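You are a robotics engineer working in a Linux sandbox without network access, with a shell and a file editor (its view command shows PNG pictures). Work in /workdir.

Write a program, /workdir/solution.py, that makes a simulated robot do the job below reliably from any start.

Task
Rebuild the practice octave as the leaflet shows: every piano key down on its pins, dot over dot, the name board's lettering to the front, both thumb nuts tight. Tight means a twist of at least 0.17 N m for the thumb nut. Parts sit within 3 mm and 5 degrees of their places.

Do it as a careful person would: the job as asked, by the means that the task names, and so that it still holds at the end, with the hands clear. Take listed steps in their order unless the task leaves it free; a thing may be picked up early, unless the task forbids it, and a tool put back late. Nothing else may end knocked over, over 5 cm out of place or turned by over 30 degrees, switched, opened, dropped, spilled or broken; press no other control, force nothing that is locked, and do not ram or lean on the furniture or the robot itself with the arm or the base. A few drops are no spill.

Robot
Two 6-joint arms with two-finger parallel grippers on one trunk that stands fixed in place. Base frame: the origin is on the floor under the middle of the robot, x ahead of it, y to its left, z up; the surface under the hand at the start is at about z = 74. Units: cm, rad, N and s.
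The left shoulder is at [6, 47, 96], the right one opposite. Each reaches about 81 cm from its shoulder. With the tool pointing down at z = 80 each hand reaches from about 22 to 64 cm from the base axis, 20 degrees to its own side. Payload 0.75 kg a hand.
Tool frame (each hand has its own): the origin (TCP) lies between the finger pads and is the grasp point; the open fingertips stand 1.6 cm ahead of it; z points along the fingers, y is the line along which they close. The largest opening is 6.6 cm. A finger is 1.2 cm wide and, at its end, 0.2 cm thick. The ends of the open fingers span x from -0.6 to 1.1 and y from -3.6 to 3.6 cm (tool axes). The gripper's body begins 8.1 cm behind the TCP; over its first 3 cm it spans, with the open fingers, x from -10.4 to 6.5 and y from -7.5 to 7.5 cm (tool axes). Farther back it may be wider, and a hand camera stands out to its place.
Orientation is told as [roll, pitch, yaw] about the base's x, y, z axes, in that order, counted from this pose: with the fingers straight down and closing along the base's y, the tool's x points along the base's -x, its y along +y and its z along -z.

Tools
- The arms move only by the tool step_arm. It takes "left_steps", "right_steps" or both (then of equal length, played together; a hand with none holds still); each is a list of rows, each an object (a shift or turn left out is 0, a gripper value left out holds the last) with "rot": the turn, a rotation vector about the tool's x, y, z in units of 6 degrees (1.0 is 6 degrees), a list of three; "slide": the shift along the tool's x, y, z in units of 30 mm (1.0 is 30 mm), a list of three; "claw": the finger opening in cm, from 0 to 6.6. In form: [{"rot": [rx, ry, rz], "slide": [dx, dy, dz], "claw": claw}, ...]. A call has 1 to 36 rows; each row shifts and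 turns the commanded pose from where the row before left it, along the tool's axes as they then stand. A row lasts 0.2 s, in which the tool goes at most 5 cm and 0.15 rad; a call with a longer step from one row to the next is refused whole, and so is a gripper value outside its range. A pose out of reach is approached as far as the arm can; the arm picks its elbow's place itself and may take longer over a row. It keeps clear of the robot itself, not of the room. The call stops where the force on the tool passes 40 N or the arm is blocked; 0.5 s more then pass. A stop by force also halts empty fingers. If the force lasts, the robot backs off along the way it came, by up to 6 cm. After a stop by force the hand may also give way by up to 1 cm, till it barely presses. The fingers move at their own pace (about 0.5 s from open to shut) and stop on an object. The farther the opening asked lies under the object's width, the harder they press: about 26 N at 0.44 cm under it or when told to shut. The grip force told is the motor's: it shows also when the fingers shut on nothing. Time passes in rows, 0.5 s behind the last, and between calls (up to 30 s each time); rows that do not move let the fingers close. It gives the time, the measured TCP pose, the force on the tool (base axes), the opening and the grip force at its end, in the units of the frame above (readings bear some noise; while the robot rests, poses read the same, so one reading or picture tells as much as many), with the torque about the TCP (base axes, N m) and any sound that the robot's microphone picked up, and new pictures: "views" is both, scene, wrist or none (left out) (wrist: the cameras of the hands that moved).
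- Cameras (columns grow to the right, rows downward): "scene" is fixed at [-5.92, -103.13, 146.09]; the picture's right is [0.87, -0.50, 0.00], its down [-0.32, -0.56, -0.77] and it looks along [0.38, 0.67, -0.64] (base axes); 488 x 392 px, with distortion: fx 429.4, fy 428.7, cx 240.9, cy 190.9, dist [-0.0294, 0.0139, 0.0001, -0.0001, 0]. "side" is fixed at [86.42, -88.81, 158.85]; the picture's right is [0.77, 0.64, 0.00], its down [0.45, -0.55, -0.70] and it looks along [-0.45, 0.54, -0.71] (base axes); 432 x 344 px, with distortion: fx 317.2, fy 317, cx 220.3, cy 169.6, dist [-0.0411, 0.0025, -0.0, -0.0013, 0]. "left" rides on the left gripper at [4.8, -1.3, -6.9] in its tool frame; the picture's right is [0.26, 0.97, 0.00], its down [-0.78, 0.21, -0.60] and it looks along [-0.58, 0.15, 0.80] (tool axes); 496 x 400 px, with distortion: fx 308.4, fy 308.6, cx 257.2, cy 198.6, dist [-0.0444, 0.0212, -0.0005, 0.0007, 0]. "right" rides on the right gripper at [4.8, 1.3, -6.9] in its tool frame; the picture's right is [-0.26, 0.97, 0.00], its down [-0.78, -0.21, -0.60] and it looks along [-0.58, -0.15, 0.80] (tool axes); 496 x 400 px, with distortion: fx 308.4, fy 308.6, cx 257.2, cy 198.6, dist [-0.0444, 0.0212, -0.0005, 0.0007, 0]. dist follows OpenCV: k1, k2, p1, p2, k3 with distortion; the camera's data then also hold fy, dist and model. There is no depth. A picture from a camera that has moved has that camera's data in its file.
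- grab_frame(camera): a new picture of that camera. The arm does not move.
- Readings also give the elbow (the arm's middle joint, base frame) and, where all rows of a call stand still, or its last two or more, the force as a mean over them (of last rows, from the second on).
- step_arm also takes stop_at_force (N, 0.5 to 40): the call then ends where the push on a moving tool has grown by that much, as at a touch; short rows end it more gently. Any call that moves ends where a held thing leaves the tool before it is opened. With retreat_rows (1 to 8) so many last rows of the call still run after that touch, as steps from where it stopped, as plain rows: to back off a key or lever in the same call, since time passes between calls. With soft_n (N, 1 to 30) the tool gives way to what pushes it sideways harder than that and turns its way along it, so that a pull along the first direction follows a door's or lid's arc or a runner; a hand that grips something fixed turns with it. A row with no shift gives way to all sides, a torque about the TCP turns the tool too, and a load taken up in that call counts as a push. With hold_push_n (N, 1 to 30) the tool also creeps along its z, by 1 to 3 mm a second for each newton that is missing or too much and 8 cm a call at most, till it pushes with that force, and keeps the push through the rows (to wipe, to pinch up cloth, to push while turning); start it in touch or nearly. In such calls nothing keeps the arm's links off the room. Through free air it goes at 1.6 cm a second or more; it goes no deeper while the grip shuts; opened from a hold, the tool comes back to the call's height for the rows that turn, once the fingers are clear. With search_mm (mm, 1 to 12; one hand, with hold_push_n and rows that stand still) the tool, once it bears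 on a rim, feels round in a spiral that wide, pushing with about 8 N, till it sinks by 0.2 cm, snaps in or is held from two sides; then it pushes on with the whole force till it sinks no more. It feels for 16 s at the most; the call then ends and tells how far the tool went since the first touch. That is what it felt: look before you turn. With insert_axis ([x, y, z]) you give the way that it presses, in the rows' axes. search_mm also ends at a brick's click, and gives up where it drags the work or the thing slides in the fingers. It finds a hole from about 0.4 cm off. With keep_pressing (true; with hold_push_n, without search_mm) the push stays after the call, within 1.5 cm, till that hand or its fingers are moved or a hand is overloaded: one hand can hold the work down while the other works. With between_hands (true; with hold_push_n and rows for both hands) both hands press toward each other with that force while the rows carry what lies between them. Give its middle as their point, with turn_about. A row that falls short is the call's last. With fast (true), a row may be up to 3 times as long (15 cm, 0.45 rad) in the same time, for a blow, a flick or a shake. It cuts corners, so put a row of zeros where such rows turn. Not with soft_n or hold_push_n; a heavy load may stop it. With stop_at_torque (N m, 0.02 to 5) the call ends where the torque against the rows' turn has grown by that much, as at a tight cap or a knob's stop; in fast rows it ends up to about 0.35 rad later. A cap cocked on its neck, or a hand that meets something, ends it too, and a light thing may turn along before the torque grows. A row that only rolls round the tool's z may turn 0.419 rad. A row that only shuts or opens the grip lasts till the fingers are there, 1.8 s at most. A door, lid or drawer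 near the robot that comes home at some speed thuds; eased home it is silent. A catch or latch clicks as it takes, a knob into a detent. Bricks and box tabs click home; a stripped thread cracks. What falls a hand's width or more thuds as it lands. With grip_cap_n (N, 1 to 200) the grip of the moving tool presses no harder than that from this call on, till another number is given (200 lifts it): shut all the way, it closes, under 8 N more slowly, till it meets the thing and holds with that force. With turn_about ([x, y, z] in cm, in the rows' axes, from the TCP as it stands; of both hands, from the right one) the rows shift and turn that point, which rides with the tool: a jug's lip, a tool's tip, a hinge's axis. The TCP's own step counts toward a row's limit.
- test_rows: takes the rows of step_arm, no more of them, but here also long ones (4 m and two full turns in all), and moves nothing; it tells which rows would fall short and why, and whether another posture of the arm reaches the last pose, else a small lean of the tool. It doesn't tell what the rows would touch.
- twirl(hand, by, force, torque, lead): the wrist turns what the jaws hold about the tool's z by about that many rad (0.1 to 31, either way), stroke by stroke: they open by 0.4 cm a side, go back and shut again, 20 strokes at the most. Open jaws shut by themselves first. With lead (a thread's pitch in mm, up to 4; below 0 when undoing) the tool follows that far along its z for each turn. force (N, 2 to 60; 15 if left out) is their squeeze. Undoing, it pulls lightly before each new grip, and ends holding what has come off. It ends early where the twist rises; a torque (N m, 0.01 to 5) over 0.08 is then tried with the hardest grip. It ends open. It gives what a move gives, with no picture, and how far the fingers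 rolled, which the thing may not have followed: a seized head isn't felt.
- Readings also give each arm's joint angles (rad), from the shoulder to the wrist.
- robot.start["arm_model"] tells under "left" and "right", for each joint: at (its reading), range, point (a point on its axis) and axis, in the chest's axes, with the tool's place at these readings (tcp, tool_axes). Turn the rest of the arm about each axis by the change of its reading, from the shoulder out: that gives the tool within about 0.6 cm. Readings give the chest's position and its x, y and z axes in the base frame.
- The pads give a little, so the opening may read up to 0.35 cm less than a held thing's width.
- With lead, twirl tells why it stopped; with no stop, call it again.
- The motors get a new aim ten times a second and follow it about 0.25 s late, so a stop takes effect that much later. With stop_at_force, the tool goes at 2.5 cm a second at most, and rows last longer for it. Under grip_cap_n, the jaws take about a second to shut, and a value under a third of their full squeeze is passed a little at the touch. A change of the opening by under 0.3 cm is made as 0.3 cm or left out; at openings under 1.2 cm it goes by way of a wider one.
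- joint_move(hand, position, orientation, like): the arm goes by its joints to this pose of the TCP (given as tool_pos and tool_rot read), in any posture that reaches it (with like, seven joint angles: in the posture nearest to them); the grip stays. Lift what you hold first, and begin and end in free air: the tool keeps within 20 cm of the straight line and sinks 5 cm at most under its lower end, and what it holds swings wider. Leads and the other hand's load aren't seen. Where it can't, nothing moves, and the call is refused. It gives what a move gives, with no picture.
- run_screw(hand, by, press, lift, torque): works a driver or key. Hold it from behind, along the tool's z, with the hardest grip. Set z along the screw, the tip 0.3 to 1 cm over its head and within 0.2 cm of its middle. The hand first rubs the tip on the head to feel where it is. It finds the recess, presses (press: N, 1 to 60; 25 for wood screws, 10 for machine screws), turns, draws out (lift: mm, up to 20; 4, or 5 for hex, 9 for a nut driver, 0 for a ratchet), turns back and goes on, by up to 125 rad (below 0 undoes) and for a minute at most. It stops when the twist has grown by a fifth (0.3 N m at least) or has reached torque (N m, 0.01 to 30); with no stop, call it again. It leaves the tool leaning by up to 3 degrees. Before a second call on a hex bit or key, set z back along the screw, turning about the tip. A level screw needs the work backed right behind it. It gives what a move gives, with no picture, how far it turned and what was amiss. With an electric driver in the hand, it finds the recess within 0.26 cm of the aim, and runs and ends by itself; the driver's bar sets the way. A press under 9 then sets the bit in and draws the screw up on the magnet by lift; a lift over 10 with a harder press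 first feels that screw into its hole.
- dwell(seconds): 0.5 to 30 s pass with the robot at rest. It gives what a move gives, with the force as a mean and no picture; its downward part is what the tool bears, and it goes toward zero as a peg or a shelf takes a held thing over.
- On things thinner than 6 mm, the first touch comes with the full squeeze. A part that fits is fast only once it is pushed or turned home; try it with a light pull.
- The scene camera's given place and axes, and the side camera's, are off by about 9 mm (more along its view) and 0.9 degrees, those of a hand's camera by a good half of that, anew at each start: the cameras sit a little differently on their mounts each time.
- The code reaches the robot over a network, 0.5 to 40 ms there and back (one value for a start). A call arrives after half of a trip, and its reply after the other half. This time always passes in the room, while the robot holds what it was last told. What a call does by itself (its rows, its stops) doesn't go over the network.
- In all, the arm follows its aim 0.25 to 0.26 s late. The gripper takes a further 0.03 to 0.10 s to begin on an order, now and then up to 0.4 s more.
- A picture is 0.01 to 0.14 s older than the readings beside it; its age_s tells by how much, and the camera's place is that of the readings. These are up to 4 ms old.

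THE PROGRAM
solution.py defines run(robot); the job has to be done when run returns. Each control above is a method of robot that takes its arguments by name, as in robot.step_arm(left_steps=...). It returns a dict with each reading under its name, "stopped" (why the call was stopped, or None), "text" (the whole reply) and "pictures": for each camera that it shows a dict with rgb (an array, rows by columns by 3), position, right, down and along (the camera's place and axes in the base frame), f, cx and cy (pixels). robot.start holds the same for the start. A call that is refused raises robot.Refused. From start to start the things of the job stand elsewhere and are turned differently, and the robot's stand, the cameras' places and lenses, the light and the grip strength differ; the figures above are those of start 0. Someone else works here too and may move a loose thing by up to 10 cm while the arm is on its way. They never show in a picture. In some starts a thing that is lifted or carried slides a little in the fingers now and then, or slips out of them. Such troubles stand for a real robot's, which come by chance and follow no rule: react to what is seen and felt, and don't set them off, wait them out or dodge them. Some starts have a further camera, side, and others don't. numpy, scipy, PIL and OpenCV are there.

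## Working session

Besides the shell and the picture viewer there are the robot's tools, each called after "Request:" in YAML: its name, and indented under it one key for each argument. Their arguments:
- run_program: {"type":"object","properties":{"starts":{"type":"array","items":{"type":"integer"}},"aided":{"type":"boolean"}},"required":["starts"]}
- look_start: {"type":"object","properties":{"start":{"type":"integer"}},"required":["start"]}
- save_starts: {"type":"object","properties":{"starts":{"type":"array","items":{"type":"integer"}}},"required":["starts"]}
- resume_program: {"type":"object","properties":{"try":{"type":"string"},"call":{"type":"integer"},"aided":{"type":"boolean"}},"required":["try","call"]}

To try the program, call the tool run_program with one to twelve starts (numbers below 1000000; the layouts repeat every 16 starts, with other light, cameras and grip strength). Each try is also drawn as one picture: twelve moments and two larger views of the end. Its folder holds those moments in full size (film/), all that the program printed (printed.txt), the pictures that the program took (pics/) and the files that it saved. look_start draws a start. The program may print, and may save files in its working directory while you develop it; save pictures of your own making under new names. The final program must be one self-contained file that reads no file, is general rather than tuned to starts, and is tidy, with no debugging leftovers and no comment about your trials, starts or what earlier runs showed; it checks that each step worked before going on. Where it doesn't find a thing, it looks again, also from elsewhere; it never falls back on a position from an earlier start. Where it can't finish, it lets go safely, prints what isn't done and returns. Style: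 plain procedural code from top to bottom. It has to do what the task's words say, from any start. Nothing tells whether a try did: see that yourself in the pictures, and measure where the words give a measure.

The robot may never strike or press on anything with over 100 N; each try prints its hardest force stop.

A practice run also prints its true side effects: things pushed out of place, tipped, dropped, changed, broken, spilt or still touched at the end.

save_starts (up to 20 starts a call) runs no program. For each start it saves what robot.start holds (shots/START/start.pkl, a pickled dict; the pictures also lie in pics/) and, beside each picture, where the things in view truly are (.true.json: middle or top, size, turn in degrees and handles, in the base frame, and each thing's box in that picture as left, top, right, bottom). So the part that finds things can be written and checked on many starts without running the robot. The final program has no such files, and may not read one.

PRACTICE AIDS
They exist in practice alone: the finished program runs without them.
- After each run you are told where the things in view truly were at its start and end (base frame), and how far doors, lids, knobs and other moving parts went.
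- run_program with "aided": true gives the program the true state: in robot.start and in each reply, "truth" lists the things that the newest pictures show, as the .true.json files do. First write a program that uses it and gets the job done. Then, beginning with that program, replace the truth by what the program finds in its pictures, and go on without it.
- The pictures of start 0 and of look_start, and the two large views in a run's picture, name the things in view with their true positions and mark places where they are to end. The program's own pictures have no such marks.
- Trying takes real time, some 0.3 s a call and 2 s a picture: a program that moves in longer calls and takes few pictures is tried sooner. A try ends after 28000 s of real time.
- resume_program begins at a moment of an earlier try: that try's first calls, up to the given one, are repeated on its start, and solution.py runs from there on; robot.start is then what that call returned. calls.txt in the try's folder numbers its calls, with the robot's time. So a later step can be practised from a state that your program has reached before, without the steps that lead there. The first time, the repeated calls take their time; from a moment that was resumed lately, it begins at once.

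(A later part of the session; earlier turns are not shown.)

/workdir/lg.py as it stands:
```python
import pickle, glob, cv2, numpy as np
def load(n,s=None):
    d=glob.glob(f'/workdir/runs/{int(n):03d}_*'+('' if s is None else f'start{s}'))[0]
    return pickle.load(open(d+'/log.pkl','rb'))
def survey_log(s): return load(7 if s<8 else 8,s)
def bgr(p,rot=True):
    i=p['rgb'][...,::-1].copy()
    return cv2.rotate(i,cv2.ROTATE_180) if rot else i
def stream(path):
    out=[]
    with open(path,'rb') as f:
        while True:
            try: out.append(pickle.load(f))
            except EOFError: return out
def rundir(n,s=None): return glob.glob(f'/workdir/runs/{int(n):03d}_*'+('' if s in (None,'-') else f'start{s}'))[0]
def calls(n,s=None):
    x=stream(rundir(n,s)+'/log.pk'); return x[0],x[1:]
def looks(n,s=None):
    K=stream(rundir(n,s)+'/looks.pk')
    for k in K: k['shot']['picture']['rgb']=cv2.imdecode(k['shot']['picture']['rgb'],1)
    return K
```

Request:
run_program:
  starts: [16,17,20,21,28,29,30,31]
  aided: true

```text
start 16: the program ran to its end; ended at 913 s after 548 calls; force stops 0; side effects: octave b is still touched; picture: runs/017_start16/film.png
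truly, at the start (base frame, cm): red dot piano key middle [34.3, -47.0, 74.9], turned -85.0 degrees; orange dot piano key middle [37.2, 6.7, 74.9], turned -91.0 degrees; yellow dot piano key middle [32.8, -57.8, 74.9], turned -92.0 degrees; green dot piano key middle [33.0, -7.0, 74.9], turned -89.0 degrees; teal dot piano key middle [33.5, 16.4, 74.9], turned -92.0 degrees; blue dot piano key middle [33.9, -71.8, 74.9], turned -61.0 degrees; purple dot piano key middle [29.0, 0.6, 74.9], turned -91.0 degrees; pink dot piano key middle [34.5, -52.1, 74.9], turned -90.0 degrees; black piano key middle [36.6, 11.0, 75.5], turned -90.0 degrees; black piano key middle [34.3, -3.2, 75.5], turned -90.0 degrees; black piano key middle [34.1, -39.8, 75.5], turned -89.0 degrees; black piano key middle [36.0, -62.2, 75.5], turned -90.0 degrees; black piano key middle [34.1, 22.9, 75.5], turned -80.0 degrees; cheek block middle [54.9, -34.6, 76.2], turned 14.0 degrees; cheek block middle [62.0, -51.5, 76.2], turned 170.0 degrees; front strip middle [58.0, -2.3, 75.1], turned -88.0 degrees
truly, at the end (base frame, cm): red dot piano key middle [38.6, -29.9, 77.8], turned -91.0 degrees; orange dot piano key middle [38.5, -32.3, 77.8], turned -92.0 degrees; yellow dot piano key middle [38.4, -34.6, 77.8], turned -92.0 degrees; green dot piano key middle [38.4, -37.0, 77.8], turned -92.0 degrees; teal dot piano key middle [38.3, -39.3, 77.8], turned -91.0 degrees; blue dot piano key middle [38.2, -41.7, 77.8], turned -92.0 degrees; purple dot piano key middle [25.2, -52.5, 99.2], turned -79.0 degrees; pink dot piano key middle [34.5, -52.5, 74.9], turned -92.0 degrees; black piano key middle [36.6, 11.0, 75.5], turned -90.0 degrees; black piano key middle [34.4, -5.2, 74.6],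 turned 143.0 degrees; black piano key middle [35.3, -50.7, 75.5], turned -91.0 degrees; black piano key middle [36.0, -62.2, 75.5], turned -90.0 degrees; black piano key middle [34.1, 22.9, 75.5], turned -80.0 degrees; cheek block middle [54.9, -34.6, 76.2], turned 14.0 degrees; cheek block middle [62.0, -51.5, 76.2], turned 170.0 degrees; front strip middle [58.0, -2.3, 75.1], turned -88.0 degrees
the purple key does not go in
the purple key does not go in
the purple key does not go in
the purple key does not go in
the purple key does not go in
there is no room for the purple key
there is no room for the purple key
there is no room for the purple key
there is no room for the purple key
there is no room for the purple key
STOP the purple key could not be fitted
6

start 17: the program ran to its end; ended at 1416 s after 760 calls; force stops 0; side effects: none; picture: runs/017_start17/film.png
truly, at the start (base frame, cm): red dot piano key middle [34.9, -36.5, 74.9], turned -86.0 degrees; orange dot piano key middle [37.0, 16.3, 74.9], turned -90.0 degrees; yellow dot piano key middle [38.2, -47.7, 74.9], turned -82.0 degrees; green dot piano key middle [40.9, -0.1, 74.9], turned -91.0 degrees; teal dot piano key middle [35.6, 28.2, 74.9], turned -90.0 degrees; blue dot piano key middle [42.1, -61.2, 74.9], turned -91.0 degrees; purple dot piano key middle [36.6, 11.8, 74.9], turned -87.0 degrees; pink dot piano key middle [38.1, -41.7, 74.9], turned -92.0 degrees; black piano key middle [37.5, 23.3, 75.5], turned -83.0 degrees; black piano key middle [38.6, 6.0, 75.5], turned -89.0 degrees; black piano key middle [41.9, -31.7, 75.5], turned -89.0 degrees; black piano key middle [44.7, -54.6, 75.5], turned 89.0 degrees; black piano key middle [36.4, 33.2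, 75.5], turned -84.0 degrees; cheek block middle [67.6, 6.4, 76.2], turned 163.0 degrees; cheek block middle [58.3, -28.8, 76.2], turned 161.0 degrees; front strip middle [56.0, 17.0, 75.1], turned -91.0 degrees
truly, at the end (base frame, cm): red dot piano key middle [37.7, -7.5, 77.8], turned -92.0 degrees; orange dot piano key middle [37.5, -9.8, 77.8], turned -92.0 degrees; yellow dot piano key middle [37.5, -12.2, 77.8], turned -92.0 degrees; green dot piano key middle [37.5, -14.5, 77.8], turned -92.0 degrees; teal dot piano key middle [37.3, -16.8, 77.8], turned -91.0 degrees; blue dot piano key middle [37.2, -19.2, 77.8], turned -92.0 degrees; purple dot piano key middle [37.1, -21.5, 77.8], turned -92.0 degrees; pink dot piano key middle [37.1, -23.9, 77.8], turned -92.0 degrees; black piano key middle [39.9, -11.3, 78.4], turned -92.0 degrees; black piano key middle [39.7, -15.4, 78.4], turned -92.0 degrees; black piano key middle [39.7, -18.1, 78.4], turned -91.0 degrees; black piano key middle [39.6, -20.8, 78.4], turned -92.0 degrees; black piano key middle [40.0, -8.5, 78.4], turned -92.0 degrees; cheek block middle [30.7, -4.7, 77.9], turned -92.0 degrees; cheek block middle [29.9, -26.2, 77.9], turned -92.0 degrees; front strip middle [23.6, -15.3, 76.8], turned -92.0 degrees
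the hand met something
the thumb nut does not take its thread
the thumb nut is not in sight
STOP the thumb nut is not in sight
18

start 20: the program ran to its end; ended at 1551 s after 830 calls; force stops 0; side effects: none; picture: runs/017_start20/film.png
truly, at the start (base frame, cm): red dot piano key middle [36.6, -25.3, 74.9], turned -90.0 degrees; orange dot piano key middle [39.3, 27.3, 74.9], turned -89.0 degrees; yellow dot piano key middle [40.0, -36.8, 74.9], turned -93.0 degrees; green dot piano key middle [34.8, 12.0, 74.9], turned -94.0 degrees; teal dot piano key middle [38.4, 38.0, 74.9], turned -91.0 degrees; blue dot piano key middle [37.6, -49.1, 74.9], turned -80.0 degrees; purple dot piano key middle [33.8, 21.0, 74.9], turned -87.0 degrees; pink dot piano key middle [34.8, -30.8, 74.9], turned -92.0 degrees; black piano key middle [38.5, 33.2, 75.5], turned -97.0 degrees; black piano key middle [39.4, 16.8, 75.5], turned -90.0 degrees; black piano key middle [33.4, -20.9, 75.5], turned -88.0 degrees; black piano key middle [31.4, -42.6, 75.5], turned -92.0 degrees; black piano key middle [38.8, 45.7, 75.5], turned 98.0 degrees; cheek block middle [63.6, 0.6, 76.2], turned 47.0 degrees; cheek block middle [61.8, -14.8, 76.2], turned -4.0 degrees; front strip middle [58.3, 22.7, 75.1], turned -93.0 degrees
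truly, at the end (base frame, cm): red dot piano key middle [39.0, 3.4, 77.8], turned -89.0 degrees; orange dot piano key middle [39.0, 1.0, 77.8], turned -89.0 degrees; yellow dot piano key middle [39.2, -1.3, 77.8], turned -89.0 degrees; green dot piano key middle [39.3, -3.7, 77.8], turned -89.0 degrees; teal dot piano key middle [39.3, -6.0, 77.8], turned -89.0 degrees; blue dot piano key middle [39.3, -8.3, 77.8], turned -89.0 degrees; purple dot piano key middle [39.4, -10.7, 77.8], turned -89.0 degrees; pink dot piano key middle [39.4, -13.0, 77.8], turned -89.0 degrees; black piano key middle [41.4, -0.4, 78.4], turned -89.0 degrees; black piano key middle [41.5, -4.5, 78.4], turned -89.0 degrees; black piano key middle [41.5, -7.2, 78.4], turned -89.0 degrees; black piano key middle [41.7, -9.8, 78.4], turned -89.0 degrees; black piano key middle [41.3, 2.5, 78.4], turned -88.0 degrees; cheek block middle [32.0, 5.8, 77.9], turned -89.0 degrees; cheek block middle [32.4, -15.7, 77.9], turned -89.0 degrees; front strip middle [25.4, -5.1, 76.8], turned 91.0 degrees
the pink key is not where it was
the thumb nut does not take its thread
the thumb nut is not in sight
STOP the thumb nut is not in sight
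19

start 21: the program ran to its end; ended at 1416 s after 784 calls; force stops 0; side effects: none; picture: runs/017_start21/film.png
truly, at the start (base frame, cm): red dot piano key middle [38.8, -35.6, 74.9], turned -88.0 degrees; orange dot piano key middle [39.6, 15.7, 74.9], turned -90.0 degrees; yellow dot piano key middle [37.4, -46.0, 74.9], turned -88.0 degrees; green dot piano key middle [39.4, 2.4, 74.9], turned -86.0 degrees; teal dot piano key middle [35.9, 27.5, 74.9], turned -96.0 degrees; blue dot piano key middle [34.8, -55.8, 74.9], turned -89.0 degrees; purple dot piano key middle [38.0, 11.8, 74.9], turned -90.0 degrees; pink dot piano key middle [37.5, -40.7, 74.9], turned -90.0 degrees; black piano key middle [38.4, 21.4, 75.5], turned -84.0 degrees; black piano key middle [41.0, 6.7, 75.5], turned -89.0 degrees; black piano key middle [47.8, -30.2, 75.5], turned -87.0 degrees; black piano key middle [39.4, -51.4, 75.5], turned -87.0 degrees; black piano key middle [46.6, 35.0, 75.5], turned -83.0 degrees; cheek block middle [62.6, -6.4, 76.2], turned -151.0 degrees; cheek block middle [63.6, -21.1, 76.2], turned 48.0 degrees; front strip middle [55.6, 17.3, 75.1], turned -86.0 degrees
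truly, at the end (base frame, cm): red dot piano key middle [40.4, -6.2, 77.8], turned -95.0 degrees; orange dot piano key middle [40.2, -8.5, 77.8], turned -95.0 degrees; yellow dot piano key middle [40.0, -10.8, 77.8], turned -95.0 degrees; green dot piano key middle [40.0, -13.2, 77.8], turned -95.0 degrees; teal dot piano key middle [39.8, -15.5, 77.8], turned -95.0 degrees; blue dot piano key middle [39.5, -17.9, 77.8], turned -95.0 degrees; purple dot piano key middle [39.3, -20.2, 77.8], turned -95.0 degrees; pink dot piano key middle [39.1, -22.6, 77.8], turned -95.0 degrees; black piano key middle [42.5, -10.1, 78.4], turned -95.0 degrees; black piano key middle [42.1, -14.2, 78.4], turned -95.0 degrees; black piano key middle [42.0, -16.9, 78.4], turned -95.0 degrees; black piano key middle [41.7, -19.6, 78.4], turned -95.0 degrees; black piano key middle [42.7, -7.3, 78.4], turned -95.0 degrees; cheek block middle [33.7, -3.1, 77.9], turned -95.0 degrees; cheek block middle [31.9, -24.5, 77.9], turned -95.0 degrees; front strip middle [26.1, -13.2, 76.8], turned -95.0 degrees
no free way for the hand
the thumb nut does not take its thread
the thumb nut is not in sight
STOP the thumb nut is not in sight
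18

start 28: the program ran to its end; ended at 1491 s after 791 calls; force stops 0; side effects: none; picture: runs/017_start28/film.png
truly, at the start (base frame, cm): red dot piano key middle [34.2, -26.9, 74.9], turned -90.0 degrees; orange dot piano key middle [31.0, 27.0, 74.9], turned -95.0 degrees; yellow dot piano key middle [32.6, -37.9, 74.9], turned -86.0 degrees; green dot piano key middle [33.9, 11.5, 74.9], turned -94.0 degrees; teal dot piano key middle [31.0, 38.5, 74.9], turned -87.0 degrees; blue dot piano key middle [32.8, -48.1, 74.9], turned -87.0 degrees; purple dot piano key middle [34.2, 22.0, 74.9], turned -90.0 degrees; pink dot piano key middle [34.3, -32.0, 74.9], turned -89.0 degrees; black piano key middle [38.1, 33.3, 75.5], turned -88.0 degrees; black piano key middle [33.6, 17.0, 75.5], turned -84.0 degrees; black piano key middle [42.9, -20.1, 75.5], turned -89.0 degrees; black piano key middle [34.4, -42.8, 75.5], turned -94.0 degrees; black piano key middle [39.0, 48.3, 75.5], turned 102.0 degrees; cheek block middle [55.3, -1.0, 76.2], turned 4.0 degrees; cheek block middle [73.6, -37.4, 76.2], turned 72.0 degrees; front strip middle [50.7, 13.6, 75.1], turned 91.0 degrees
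truly, at the end (base frame, cm): red dot piano key middle [35.9, 3.9, 77.8], turned -88.0 degrees; orange dot piano key middle [36.0, 1.5, 77.8], turned -88.0 degrees; yellow dot piano key middle [36.1, -0.9, 77.8], turned -88.0 degrees; green dot piano key middle [36.2, -3.2, 77.8], turned -88.0 degrees; teal dot piano key middle [36.3, -5.6, 77.8], turned -88.0 degrees; blue dot piano key middle [36.3, -7.9, 77.8], turned -88.0 degrees; purple dot piano key middle [36.3, -10.3, 77.8], turned -88.0 degrees; pink dot piano key middle [36.5, -12.6, 77.8], turned -88.0 degrees; black piano key middle [38.4, 0.1, 78.4], turned -88.0 degrees; black piano key middle [38.6, -4.0, 78.4], turned -88.0 degrees; black piano key middle [38.6, -6.7, 78.4], turned -88.0 degrees; black piano key middle [38.7, -9.3, 78.4], turned -88.0 degrees; black piano key middle [38.2, 3.0, 78.4], turned -88.0 degrees; cheek block middle [28.7, 6.1, 77.9], turned -87.0 degrees; cheek block middle [29.6, -15.4, 77.9], turned -88.0 degrees; front strip middle [22.4, -5.0, 76.8], turned 92.0 degrees
no free way for the hand
the thumb nut does not take its thread
the thumb nut is not in sight
STOP the thumb nut is not in sight
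19

start 29: the program ran to its end; ended at 1810 s after 1168 calls; force stops 1, the hardest at 40 N; side effects: octave cheek2 is still touched; picture: runs/017_start29/film.png
truly, at the start (base frame, cm): red dot piano key middle [39.8, -26.6, 74.9], turned -92.0 degrees; orange dot piano key middle [40.3, 27.4, 74.9], turned -89.0 degrees; yellow dot piano key middle [42.7, -37.4, 74.9], turned -89.0 degrees; green dot piano key middle [40.4, 11.3, 74.9], turned -89.0 degrees; teal dot piano key middle [39.8, 37.4, 74.9], turned -86.0 degrees; blue dot piano key middle [48.1, -50.0, 74.9], turned -92.0 degrees; purple dot piano key middle [43.8, 21.6, 74.9], turned -87.0 degrees; pink dot piano key middle [41.3, -32.1, 74.9], turned -95.0 degrees; black piano key middle [45.1, 31.6, 75.5], turned -91.0 degrees; black piano key middle [46.6, 16.9, 75.5], turned -90.0 degrees; black piano key middle [51.3, -20.7, 75.5], turned -94.0 degrees; black piano key middle [41.9, -43.4, 75.5], turned 82.0 degrees; black piano key middle [44.5, 44.1, 75.5], turned -103.0 degrees; cheek block middle [71.0, 15.1, 76.2], turned -166.0 degrees; cheek block middle [68.3, -6.9, 76.2], turned -65.0 degrees; front strip middle [60.7, 22.4, 75.1], turned -89.0 degrees
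truly, at the end (base frame, cm): red dot piano key middle [42.7, 4.4, 77.8], turned -87.0 degrees; orange dot piano key middle [42.7, 2.0, 77.8], turned -88.0 degrees; yellow dot piano key middle [43.0, -0.4, 77.8], turned -88.0 degrees; green dot piano key middle [42.9, -2.7, 77.8], turned -87.0 degrees; teal dot piano key middle [43.0, -5.1, 77.8], turned -88.0 degrees; blue dot piano key middle [43.2, -7.4, 77.8], turned -88.0 degrees; purple dot piano key middle [43.4, -9.8, 77.8], turned -88.0 degrees; pink dot piano key middle [43.6, -12.1, 77.8], turned -88.0 degrees; black piano key middle [45.2, 0.7, 78.4], turned -87.0 degrees; black piano key middle [45.5, -3.4, 78.4], turned -87.0 degrees; black piano key middle [45.5, -6.1, 78.4], turned -87.0 degrees; black piano key middle [45.7, -8.8, 78.4], turned -87.0 degrees; black piano key middle [45.0, 3.5, 78.4], turned -88.0 degrees; cheek block middle [35.5, 6.6, 77.9], turned -88.0 degrees; cheek block middle [31.0, -51.5, 96.2], turned -78.0 degrees; front strip middle [60.7, 22.4, 75.1], turned -89.0 degrees
the hand met something
the hand met something
the hand met something
the hand met something
the cheek block does not go in
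the cheek block does not go in
the cheek block does not go in
the cheek block does not go in
the cheek block does not go in
the hand met something
the cheek block does not go in
STOP the cheek block could not be fitted
14

start 30: the program ran to its end; ended at 1662 s after 927 calls; force stops 0; side effects: octave nut2 is still touched; picture: runs/017_start30/film.png
truly, at the start (base frame, cm): red dot piano key middle [38.5, -35.9, 74.9], turned -91.0 degrees; orange dot piano key middle [42.2, 17.5, 74.9], turned -90.0 degrees; yellow dot piano key middle [39.1, -47.6, 74.9], turned -86.0 degrees; green dot piano key middle [34.3, 1.1, 74.9], turned -88.0 degrees; teal dot piano key middle [40.2, 27.3, 74.9], turned -97.0 degrees; blue dot piano key middle [39.7, -59.6, 74.9], turned -74.0 degrees; purple dot piano key middle [42.0, 12.0, 74.9], turned 91.0 degrees; pink dot piano key middle [39.9, -41.7, 74.9], turned -85.0 degrees; black piano key middle [39.8, 21.7, 75.5], turned -92.0 degrees; black piano key middle [38.3, 7.5, 75.5], turned -93.0 degrees; black piano key middle [34.3, -29.3, 75.5], turned -90.0 degrees; black piano key middle [38.7, -52.2, 75.5], turned -88.0 degrees; black piano key middle [46.1, 37.3, 75.5], turned 99.0 degrees; cheek block middle [62.4, -4.8, 76.2], turned 98.0 degrees; cheek block middle [78.6, -42.4, 76.2], turned 169.0 degrees; front strip middle [68.6, 12.4, 75.1], turned -89.0 degrees
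truly, at the end (base frame, cm): red dot piano key middle [38.8, -7.2, 77.8], turned -92.0 degrees; orange dot piano key middle [38.6, -9.5, 77.8], turned -92.0 degrees; yellow dot piano key middle [38.7, -11.9, 77.8], turned -92.0 degrees; green dot piano key middle [38.6, -14.3, 77.8], turned -92.0 degrees; teal dot piano key middle [38.6, -16.6, 77.8], turned -92.0 degrees; blue dot piano key middle [38.4, -18.9, 77.8], turned -92.0 degrees; purple dot piano key middle [38.3, -21.3, 77.8], turned -92.0 degrees; pink dot piano key middle [38.3, -23.7, 77.8], turned -92.0 degrees; black piano key middle [40.9, -11.1, 78.4], turned -92.0 degrees; black piano key middle [40.9, -15.2, 78.4], turned -92.0 degrees; black piano key middle [40.7, -17.8, 78.4], turned -92.0 degrees; black piano key middle [40.6, -20.6, 78.4], turned -92.0 degrees; black piano key middle [41.0, -8.2, 78.4], turned -92.0 degrees; cheek block middle [31.9, -4.4, 77.9], turned -92.0 degrees; cheek block middle [31.1, -25.9, 77.9], turned -92.0 degrees; front strip middle [24.7, -15.0, 76.8], turned -92.0 degrees
the purple key is not where it was
no free way for the hand
the thumb nut does not take its thread
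the hand met something
the hand met something
the hand met something
the hand met something
the hand met something
the hand met something
the hand met something
the hand met something
STOP the thumb nut could not be fitted
18

start 31: the program ran to its end; ended at 1203 s after 659 calls; force stops 0; side effects: none; picture: runs/017_start31/film.png
truly, at the start (base frame, cm): red dot piano key middle [33.8, -37.2, 74.9], turned -90.0 degrees; orange dot piano key middle [34.0, 15.8, 74.9], turned -89.0 degrees; yellow dot piano key middle [32.9, -46.2, 74.9], turned -94.0 degrees; green dot piano key middle [29.8, 2.5, 74.9], turned -94.0 degrees; teal dot piano key middle [33.0, 27.5, 74.9], turned -90.0 degrees; blue dot piano key middle [31.6, -58.4, 74.9], turned -90.0 degrees; purple dot piano key middle [31.7, 10.1, 74.9], turned -90.0 degrees; pink dot piano key middle [32.4, -41.3, 74.9], turned -89.0 degrees; black piano key middle [35.5, 22.2, 75.5], turned 89.0 degrees; black piano key middle [34.4, 6.8, 75.5], turned -90.0 degrees; black piano key middle [42.1, -30.6, 75.5], turned -92.0 degrees; black piano key middle [29.7, -52.5, 75.5], turned -88.0 degrees; black piano key middle [31.0, 36.0, 75.5], turned -62.0 degrees; cheek block middle [58.2, -24.7, 76.2], turned -5.0 degrees; cheek block middle [63.4, -37.4, 76.2], turned 177.0 degrees; front strip middle [56.6, 11.0, 75.1], turned -82.0 degrees
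truly, at the end (base frame, cm): red dot piano key middle [36.6, -6.4, 77.8], turned -89.0 degrees; orange dot piano key middle [36.5, -8.7, 77.8], turned -89.0 degrees; yellow dot piano key middle [36.5, -11.1, 77.8], turned -89.0 degrees; green dot piano key middle [36.7, -13.4, 77.8], turned -90.0 degrees; teal dot piano key middle [36.7, -15.8, 77.8], turned -90.0 degrees; blue dot piano key middle [36.6, -18.2, 77.8], turned -89.0 degrees; purple dot piano key middle [36.7, -20.5, 77.8], turned -90.0 degrees; pink dot piano key middle [36.6, -22.8, 77.8], turned -89.0 degrees; black piano key middle [38.8, -10.1, 78.4], turned -89.0 degrees; black piano key middle [38.9, -14.2, 78.4], turned -89.0 degrees; black piano key middle [39.0, -16.9, 78.4], turned -89.0 degrees; black piano key middle [39.1, -19.6, 78.4], turned -89.0 degrees; black piano key middle [38.9, -7.3, 78.4], turned -89.0 degrees; cheek block middle [29.5, -3.9, 77.9], turned -89.0 degrees; cheek block middle [29.7, -25.4, 77.9], turned -89.0 degrees; front strip middle [22.8, -14.8, 76.8], turned -89.0 degrees
the green key is not where it was
the thumb nut does not take its thread
the thumb nut is not in sight
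STOP the thumb nut is not in sight
18
```

```bash
cd /workdir; sort -k2 -n tmp/mem.txt | tail -1; tail -1 tmp/mem.txt; cat > nt.sh <<'EOF'
# nt.sh RUN START from to [grep pattern]
awk -v a=$3 -v b=$4 '{n=substr($1,2)+0; if (n>=a && n<=b) print}' runs/$(printf %03d $1)_start$2/notes.txt | grep -E "${5:-.}" | sed 's/array(//g; s/  */ /g; s/\[ /[/g; s/ \]/]/g; s/ t=[0-9]*//' | cut -c1-${W:-170}
EOF
chmod +x nt.sh; ./nt.sh 17 16 0 215 '==|frame|dragged|checked|SETBACK|threaded|!|found|GUESS'
```

```text
10:09:15 2343 1.50
10:44:17 362 0.10
[38] frame shift [2. 0. 0.] right 0
[44] dragged [1.742 0.319 -0.181 -0.001 0.015 0.004] [-7.1, -0.7, -0.3]
[50] frame 0.72 [1.743 0.158 0. -0. -0. 0.005]
[50] == red key right 0.0 0 0 False
[69] threaded [0.119 -0.007 1.398 -0.004 0.003 -0.001] [1.8, 0.7, -1.0]
[73] checked 0.57 0.56 329.0 [0.009 0. 0.048 -0.006 -0.002 -0.003] [0.026 0.071] [23.461 -24.843 74. -0. 0. 0.005] [[0.03 , -0.082, -0.214, 0.001, 0.004, 0.008])]
[73] == orange key left 1.52 0 0 True
[89] == orange key right 0.0 0 0 False
[108] threaded [0.024 -0.17 1.322 -0.008 0.008 -0.003] [-1.1, -2.4, -1.1]
[112] checked 0.58 0.57 315.0 [-0.011 0.003 -0.01 0.002 -0.005 0.005] [-0.073 0.052] [23.508 -24.804 74. -0. 0. 0.004] [[0.093, -0.041, -0.169, 0. , 0.005, 0.007])]
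[112] == yellow key right 0.0 0 0 False
[130] threaded [0.05 -0.035 1.364 -0.009 0.001 -0.004] [-0.6, -0.6, -2.8]
[134] checked 0.62 0.59 311.0 [0.021 0.004 0.031 0.001 -0.001 0.003] [0.014 0.048] [23.462 -24.818 74. -0. 0. 0.007] [[0.085, -0.055, -0.184, 0.002, 0.005, 0.005])]
[134] == green key right 0.0 0 0 False
[152] threaded [-0.056 -0.15 1.273 -0.004 0.01 -0.002] [-4.1, -3.2, -3.7]
[156] checked 0.58 0.56 249.0 [0.045 -0.007 0.013 0.005 -0.002 -0.001] [-0.008 0.033] [23.477 -24.926 74. -0. 0. 0.008] [[-0.016, -0.053, -0.112, 0. , 0.007, 0.003])]
[156] == teal key left 1.6 0 0 True
[172] == teal key right 0.0 0 0 False
[191] threaded [-0.013 -0.001 1.234 -0.001 -0.002 0.002] [-2.4, 0.0, -1.3]
[195] checked 0.6 0.6 301.0 [0.05 0.017 0.015 -0.001 0.001 -0.001] [0.026 0.004] [23.454 -24.918 74. -0. 0. 0.009] [[0.054, -0.058, -0.121, 0.002, 0.004, 0.002])]
[195] == blue key right 0.0 0 0 False
[213] threaded [-0.031 -0.085 1.222 -0.008 -0.002 -0.001] [0.4, 0.6, -1.0]
```

```bash
cd /workdir; for s in 17 20 21 28 29 30 31; do echo "#### $s"; W=140 ./nt.sh 17 $s 0 2000 'SETBACK|!|found|absent|frame|dragged|draw' | head -14; done
```

```text
#### 17
[461] SETBACK the hand met something
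[618] draw near rail right 0.7 9 [1.953] 0.46
[635] found rail [61.012 -16.777 74. 0. -0. -1.45] [3.661 0.479 -0. 0. 0. -0.044]
[697] SETBACK the thumb nut does not take its thread
[759] SETBACK the thumb nut is not in sight
#### 20
[296] SETBACK the pink key is not where it was
[307] found pink key [34.404 -37.814 74. -0. -0. -0.174] [-0.232 -6.568 0. 0. 0. -0.132]
[733] ! stopped in row 29 (left hand): the torque grew by the amount asked; the commanded pose is now the measured one
[767] SETBACK the thumb nut does not take its thread
[829] SETBACK the thumb nut is not in sight
#### 21
[38] frame shift [-1. 0. 0.] right 0
[44] dragged [-0.735 -0.405 -0.016 0.001 -0.013 -0.011] [12.4, 5.6, -0.4]
[50] frame 0.62 [-0.707 -0.025 -0. -0. 0. -0.015]
[447] SETBACK no free way for the hand
[689] ! right hand out of reach, approached as far as the arm can: row 1 (row 1: joint 2 at its end (1 is at the shoulder); short by 1.0 cm 
[698] ! right hand out of reach, approached as far as the arm can: row 2 (row 2: joint 2 at its end (1 is at the shoulder); short by 1.1 cm 
[710] ! right hand out of reach, approached as far as the arm can: row 1 (row 1: joint 2 at its end (1 is at the shoulder); short by 0.3 cm 
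[721] SETBACK the thumb nut does not take its thread
[783] SETBACK the thumb nut is not in sight
#### 28
[38] frame shift [1.5 0. 0.] right 0
[45] dragged [0.894 0.473 -0.025 -0.003 0.015 0.015] [-16.1, -10.0, -0.6]
[51] frame 0.6 [0.88 0.092 -0. 0. -0. 0.015]
[51] frame shift [1. 0. 0.] right 0
[56] dragged [0.854 0.373 -0.038 -0.002 0.009 0.011] [5.5, 9.5, 5.6]
[62] frame 0.6 [0.831 0.082 0. 0. -0. 0.011]
[173] SETBACK no free way for the hand
[684] ! stopped in row 17 (left hand): the torque grew by the amount asked; the commanded pose is now the measured one
[728] SETBACK the thumb nut does not take its thread
[790] SETBACK the thumb nut is not in sight
#### 29
[38] frame shift [-2.5 2. 0.] right 0.45
[44] dragged [-1.726 1.137 0.017 -0.007 -0.018 -0.004] [16.9, 4.7, -0.2]
[50] frame 0.68 [-1.758 0.96 -0. -0. 0. -0.]
[50] frame shift [-0.5 1. 0.] right 0.3
[56] ! stops so far: 1, the hardest at 40 N stopped in row 4 (right hand): the force on the tool passed its limit at 40 N (the readings are 
[56] dragged [-0.051 0.581 0.901 -0.004 -0.016 0.014] [0.9, 0.9, -2.3]
[57] ! stops so far: 1, the hardest at 40 N
[58] ! stops so far: 1, the hardest at 40 N
[59] ! stops so far: 1, the hardest at 40 N
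[60] ! stops so far: 1, the hardest at 40 N
[61] ! stops so far: 1, the hardest at 40 N
[62] ! stops so far: 1, the hardest at 40 N
[62] frame 0.68 [-0.087 0.113 -0. -0. 0. 0.006]
[63] ! stops so far: 1, the hardest at 40 N
#### 30
[38] frame shift [-1. 0. 0.] right 0
[44] dragged [-0.909 -0.439 0.029 0. -0.008 -0.014] [3.9, -0.6, 0.3]
[50] frame 0.69 [-0.889 -0.137 -0. -0. 0. -0.013]
[225] SETBACK the purple key is not where it was
[236] found purple key [34.446 17.191 74. -0. 0. 3.119] [-7.386 5.053 -0. 0. -0. -0.059]
[575] SETBACK no free way for the hand
[703] ! right hand out of reach, approached as far as the arm can: row 3 (row 3: joint 2 at its end (1 is at the shoulder); short by 0.3 cm 
[708] SETBACK the thumb nut does not take its thread
[770] found thumb nut [61.743 -46.219 74. 0. -0. -1.485] [15.006 -41.84 -7.295 -0.003 -0.002 -1.477]
[782] SETBACK the hand met something
[804] SETBACK the hand met something
[823] SETBACK the hand met something
[843] SETBACK the hand met something
[863] SETBACK the hand met something
#### 31
[38] frame shift [2.5 0. 0.] right 0
[44] dragged [2.004 0.549 -0.093 -0.001 0.017 0.009] [-11.7, -4.3, 0.1]
[50] frame 0.68 [2.044 0.262 -0. -0. 0. 0.01]
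[136] SETBACK the green key is not where it was
[148] found green key [39.093 2.285 74. 0. -0. -0.07] [9.398 -0.177 0. 0. 0. 0.006]
[596] SETBACK the thumb nut does not take its thread
[658] SETBACK the thumb nut is not in sight
```

```bash
cd /workdir; W=190 ./nt.sh 17 16 213 275; python lk.py 17 16 "[217,219,235,240,250,255]" 1.0 3
```

```text
[213] inspect 0.52 0.52 150.0 0.29 497.0 [-0.002 -0. 0.008 -0. -0.001 0.001] [0.123 -0.167 0.051 -0.001 -0. -0.003]
[213] threaded [-0.031 -0.085 1.222 -0.008 -0.002 -0.001] [0.4, 0.6, -1.0]
[217] checked 0.61 0.61 314.0 [0.022 -0.026 0.017 0.005 -0.002 -0.004] [-0.007 0.041] [23.475 -24.902 74. -0. 0. 0.008] [[0.017, -0.02 , -0.072, 0.001, 0.006, 0.002])]
[217] checkpoint
[217] == purple key right 0.0 0 0 False
[219] sight purple key right 0.6 0.61 144.0 [-0.143 -0.029 -0. -0. 0. 0.] [-0.007 -0.099 -0.282 0.006 0.001 0.004]
[221] sight purple key right 0.45 0.45 186.0 [0.135 -0.061 -0. -0. 0. 0.005] [0.025 -0.098 -0.181 0. 0.002 0.002]
[223] gripped 1.15 [0.054 0.039 0.04 0.002 0.001 0.002]
[225] inspect 0.3 0.25 168.0 0.23 58.0 [-0.118 -0.003 -0.076 -0.008 0.007 -0.005] [0.041 -0.107 -0.106 0.002 0. 0.]
[227] inspect 0.3 0.3 133.0 0.06 457.0 [0.05 0.028 -0.3 -0.001 0.007 -0.002] [-0.05 0.014 0.036 0.002 -0.001 0.]
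[230] inspect 0.35 0.36 126.0 0.05 451.0 [0.039 -0.045 -0.154 0.001 0.012 0.003] [-0.005 -0.026 0.068 0.002 -0.001 0.001]
[232] inspect 0.35 0.36 125.0 0.06 449.0 [0.035 -0.017 -0.15 0.001 0.002 0.001] [-0.068 0.046 -0.022 0.005 -0.001 -0.001]
[232] hover [-0.022 -0.083 3.363 -0.001 0.005 0.002] -3.0
[233] down [-0.018 0.015 2.367 -0. -0. 0.] [-3.5, 0.2, -2.2]
[234] down [0.304 -0.014 2.015 0.003 -0.011 0.001] [-1.6, -0.8, 13.5]
[235] inspect 0.39 0.41 141.0 0.06 380.0 [0.098 -0.034 0.451 0.002 -0.021 0.01] [0.009 0.018 0.041 0.003 -0.001 0.]
[235] threaded [0.469 0.028 2.404 0.005 -0.035 0.01] [-1.2, -2.2, 12.7]
[238] inspect 0.43 0.45 143.0 0.05 439.0 [-0.076 0.02 0.238 -0.001 0.02 -0.001] [-0.023 -0.059 0.048 0.001 0. -0.]
[239] hover [0.06 0.007 3.293 0.003 0.001 0.001] -1.9
[240] down [0.086 -0.043 2.65 0.001 0.001 0.003] [-0.4, -0.7, 7.1]
[241] inspect 0.45 0.45 139.0 0.05 404.0 [-0.01 0.006 0.04 0. 0.002 -0.] [-0.012 -0.017 -0.008 0.002 -0.001 -0.]
[241] threaded [0.112 0.019 2.754 0.003 0.002 -0.001] [1.4, 0.8, 3.6]
[244] inspect 0.39 0.39 141.0 0.05 400.0 [0.016 0.002 -0.013 0. -0.011 0.001] [-0.015 -0.019 0.06 0.002 -0.001 -0.]
[245] hover [0.112 0.027 3.288 -0.003 0.001 0.002] -1.9
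[246] down [0.166 0.093 2.719 0.003 -0. 0.001] [-4.4, -1.7, 5.0]
[247] inspect 0.46 0.46 143.0 0.05 407.0 [-0.014 0.004 0.014 0.001 0.011 -0.002] [-0.026 0.004 0.003 0.003 -0.001 -0.]
[247] threaded [0.135 0.088 2.803 0.003 0.012 -0.001] [-3.3, 0.1, -0.2]
[250] inspect 0.41 0.42 142.0 0.05 423.0 [-0.004 0.002 0.012 0. 0.001 -0.] [-0.014 -0.039 0.056 0.002 -0.001 -0.001]
[250] hover [-0.001 0.019 3.277 -0. -0.003 0.004] -0.7
[251] down [-0.047 0.047 2.697 0.004 -0.004 0.] [-5.7, -2.8, 5.0]
[252] inspect 0.44 0.45 142.0 0.06 423.0 [0. 0.003 0.006 0.001 -0. -0.] [-0.025 0.016 0.054 0.003 -0.003 0.001]
[252] threaded [-0.014 0.04 2.738 0.005 -0.002 -0.003] [-4.6, -1.3, 1.9]
[255] inspect 0.42 0.43 144.0 0.05 423.0 [-0.001 0. -0. 0. -0. 0.] [-0.023 -0.017 0.014 0.001 -0.001 0.]
[255] hover [-0. 0.063 3.272 -0.001 -0.003 0.001] -2.1
[256] down [-0.022 0.146 2.731 0.002 -0.002 -0.001] [-5.4, -3.5, 4.5]
[257] inspect 0.45 0.45 144.0 0.05 422.0 [0.001 0.003 0.006 0. -0. -0.001] [-0.027 0.025 -0.001 0.005 -0.001 0.001]
[257] threaded [-0.02 0.172 2.784 0.004 0.002 -0.003] [-5.0, -1.8, 1.7]
[260] inspect 0.4 0.42 147.0 0.05 416.0 [0.015 -0.002 -0.016 0. -0.008 0.001] [-0.02 -0.044 0.045 0.001 -0.001 0.002]
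[262] hover [-0.015 -0.166 3.368 0.001 0.002 -0.002] -1.5
[263] down [0.069 -0.121 2.698 0.001 -0.004 -0.001] [-5.0, -3.2, 5.7]
[264] inspect 0.44 0.45 146.0 0.05 406.0 [-0.013 0.002 0.019 0.001 0.008 -0.001] [-0.02 -0.003 0.019 0.003 -0.001 0.]
[264] threaded [0.058 -0.119 2.769 0.001 0.006 -0.001] [-3.8, -2.0, 1.1]
[269] inspect 0.39 0.41 147.0 0.04 382.0 [0.004 0.002 -0.006 0. -0.003 -0.] [-0.015 -0.028 0.051 0.001 -0. -0.001]
[269] hover [0.265 0.041 3.251 0.001 -0.007 -0.004] -0.1
[270] down [0.297 -0.02 2.693 0.001 -0.006 0.003] [-0.1, 0.4, 7.7]
[271] inspect 0.44 0.45 146.0 0.05 382.0 [-0.003 0.001 0.003 0.001 0.004 -0.001] [-0.016 -0.002 0.046 0.003 -0.002 0.001]
[271] threaded [0.288 -0.007 2.716 0.002 0. -0.] [1.4, 0.1, 5.0]
[274] inspect 0.39 0.4 146.0 0.05 449.0 [0.003 -0. 0.001 0. -0.003 0.001] [-0.004 0.007 0.032 0.003 -0.001 0.001]
[274] hover [-0.171 0.003 3.251 -0.003 -0.004 0.001] -1.9
[275] down [-0.19 0.011 2.724 0.004 -0.003 0.002] [-3.9, -1.7, 4.2]
```

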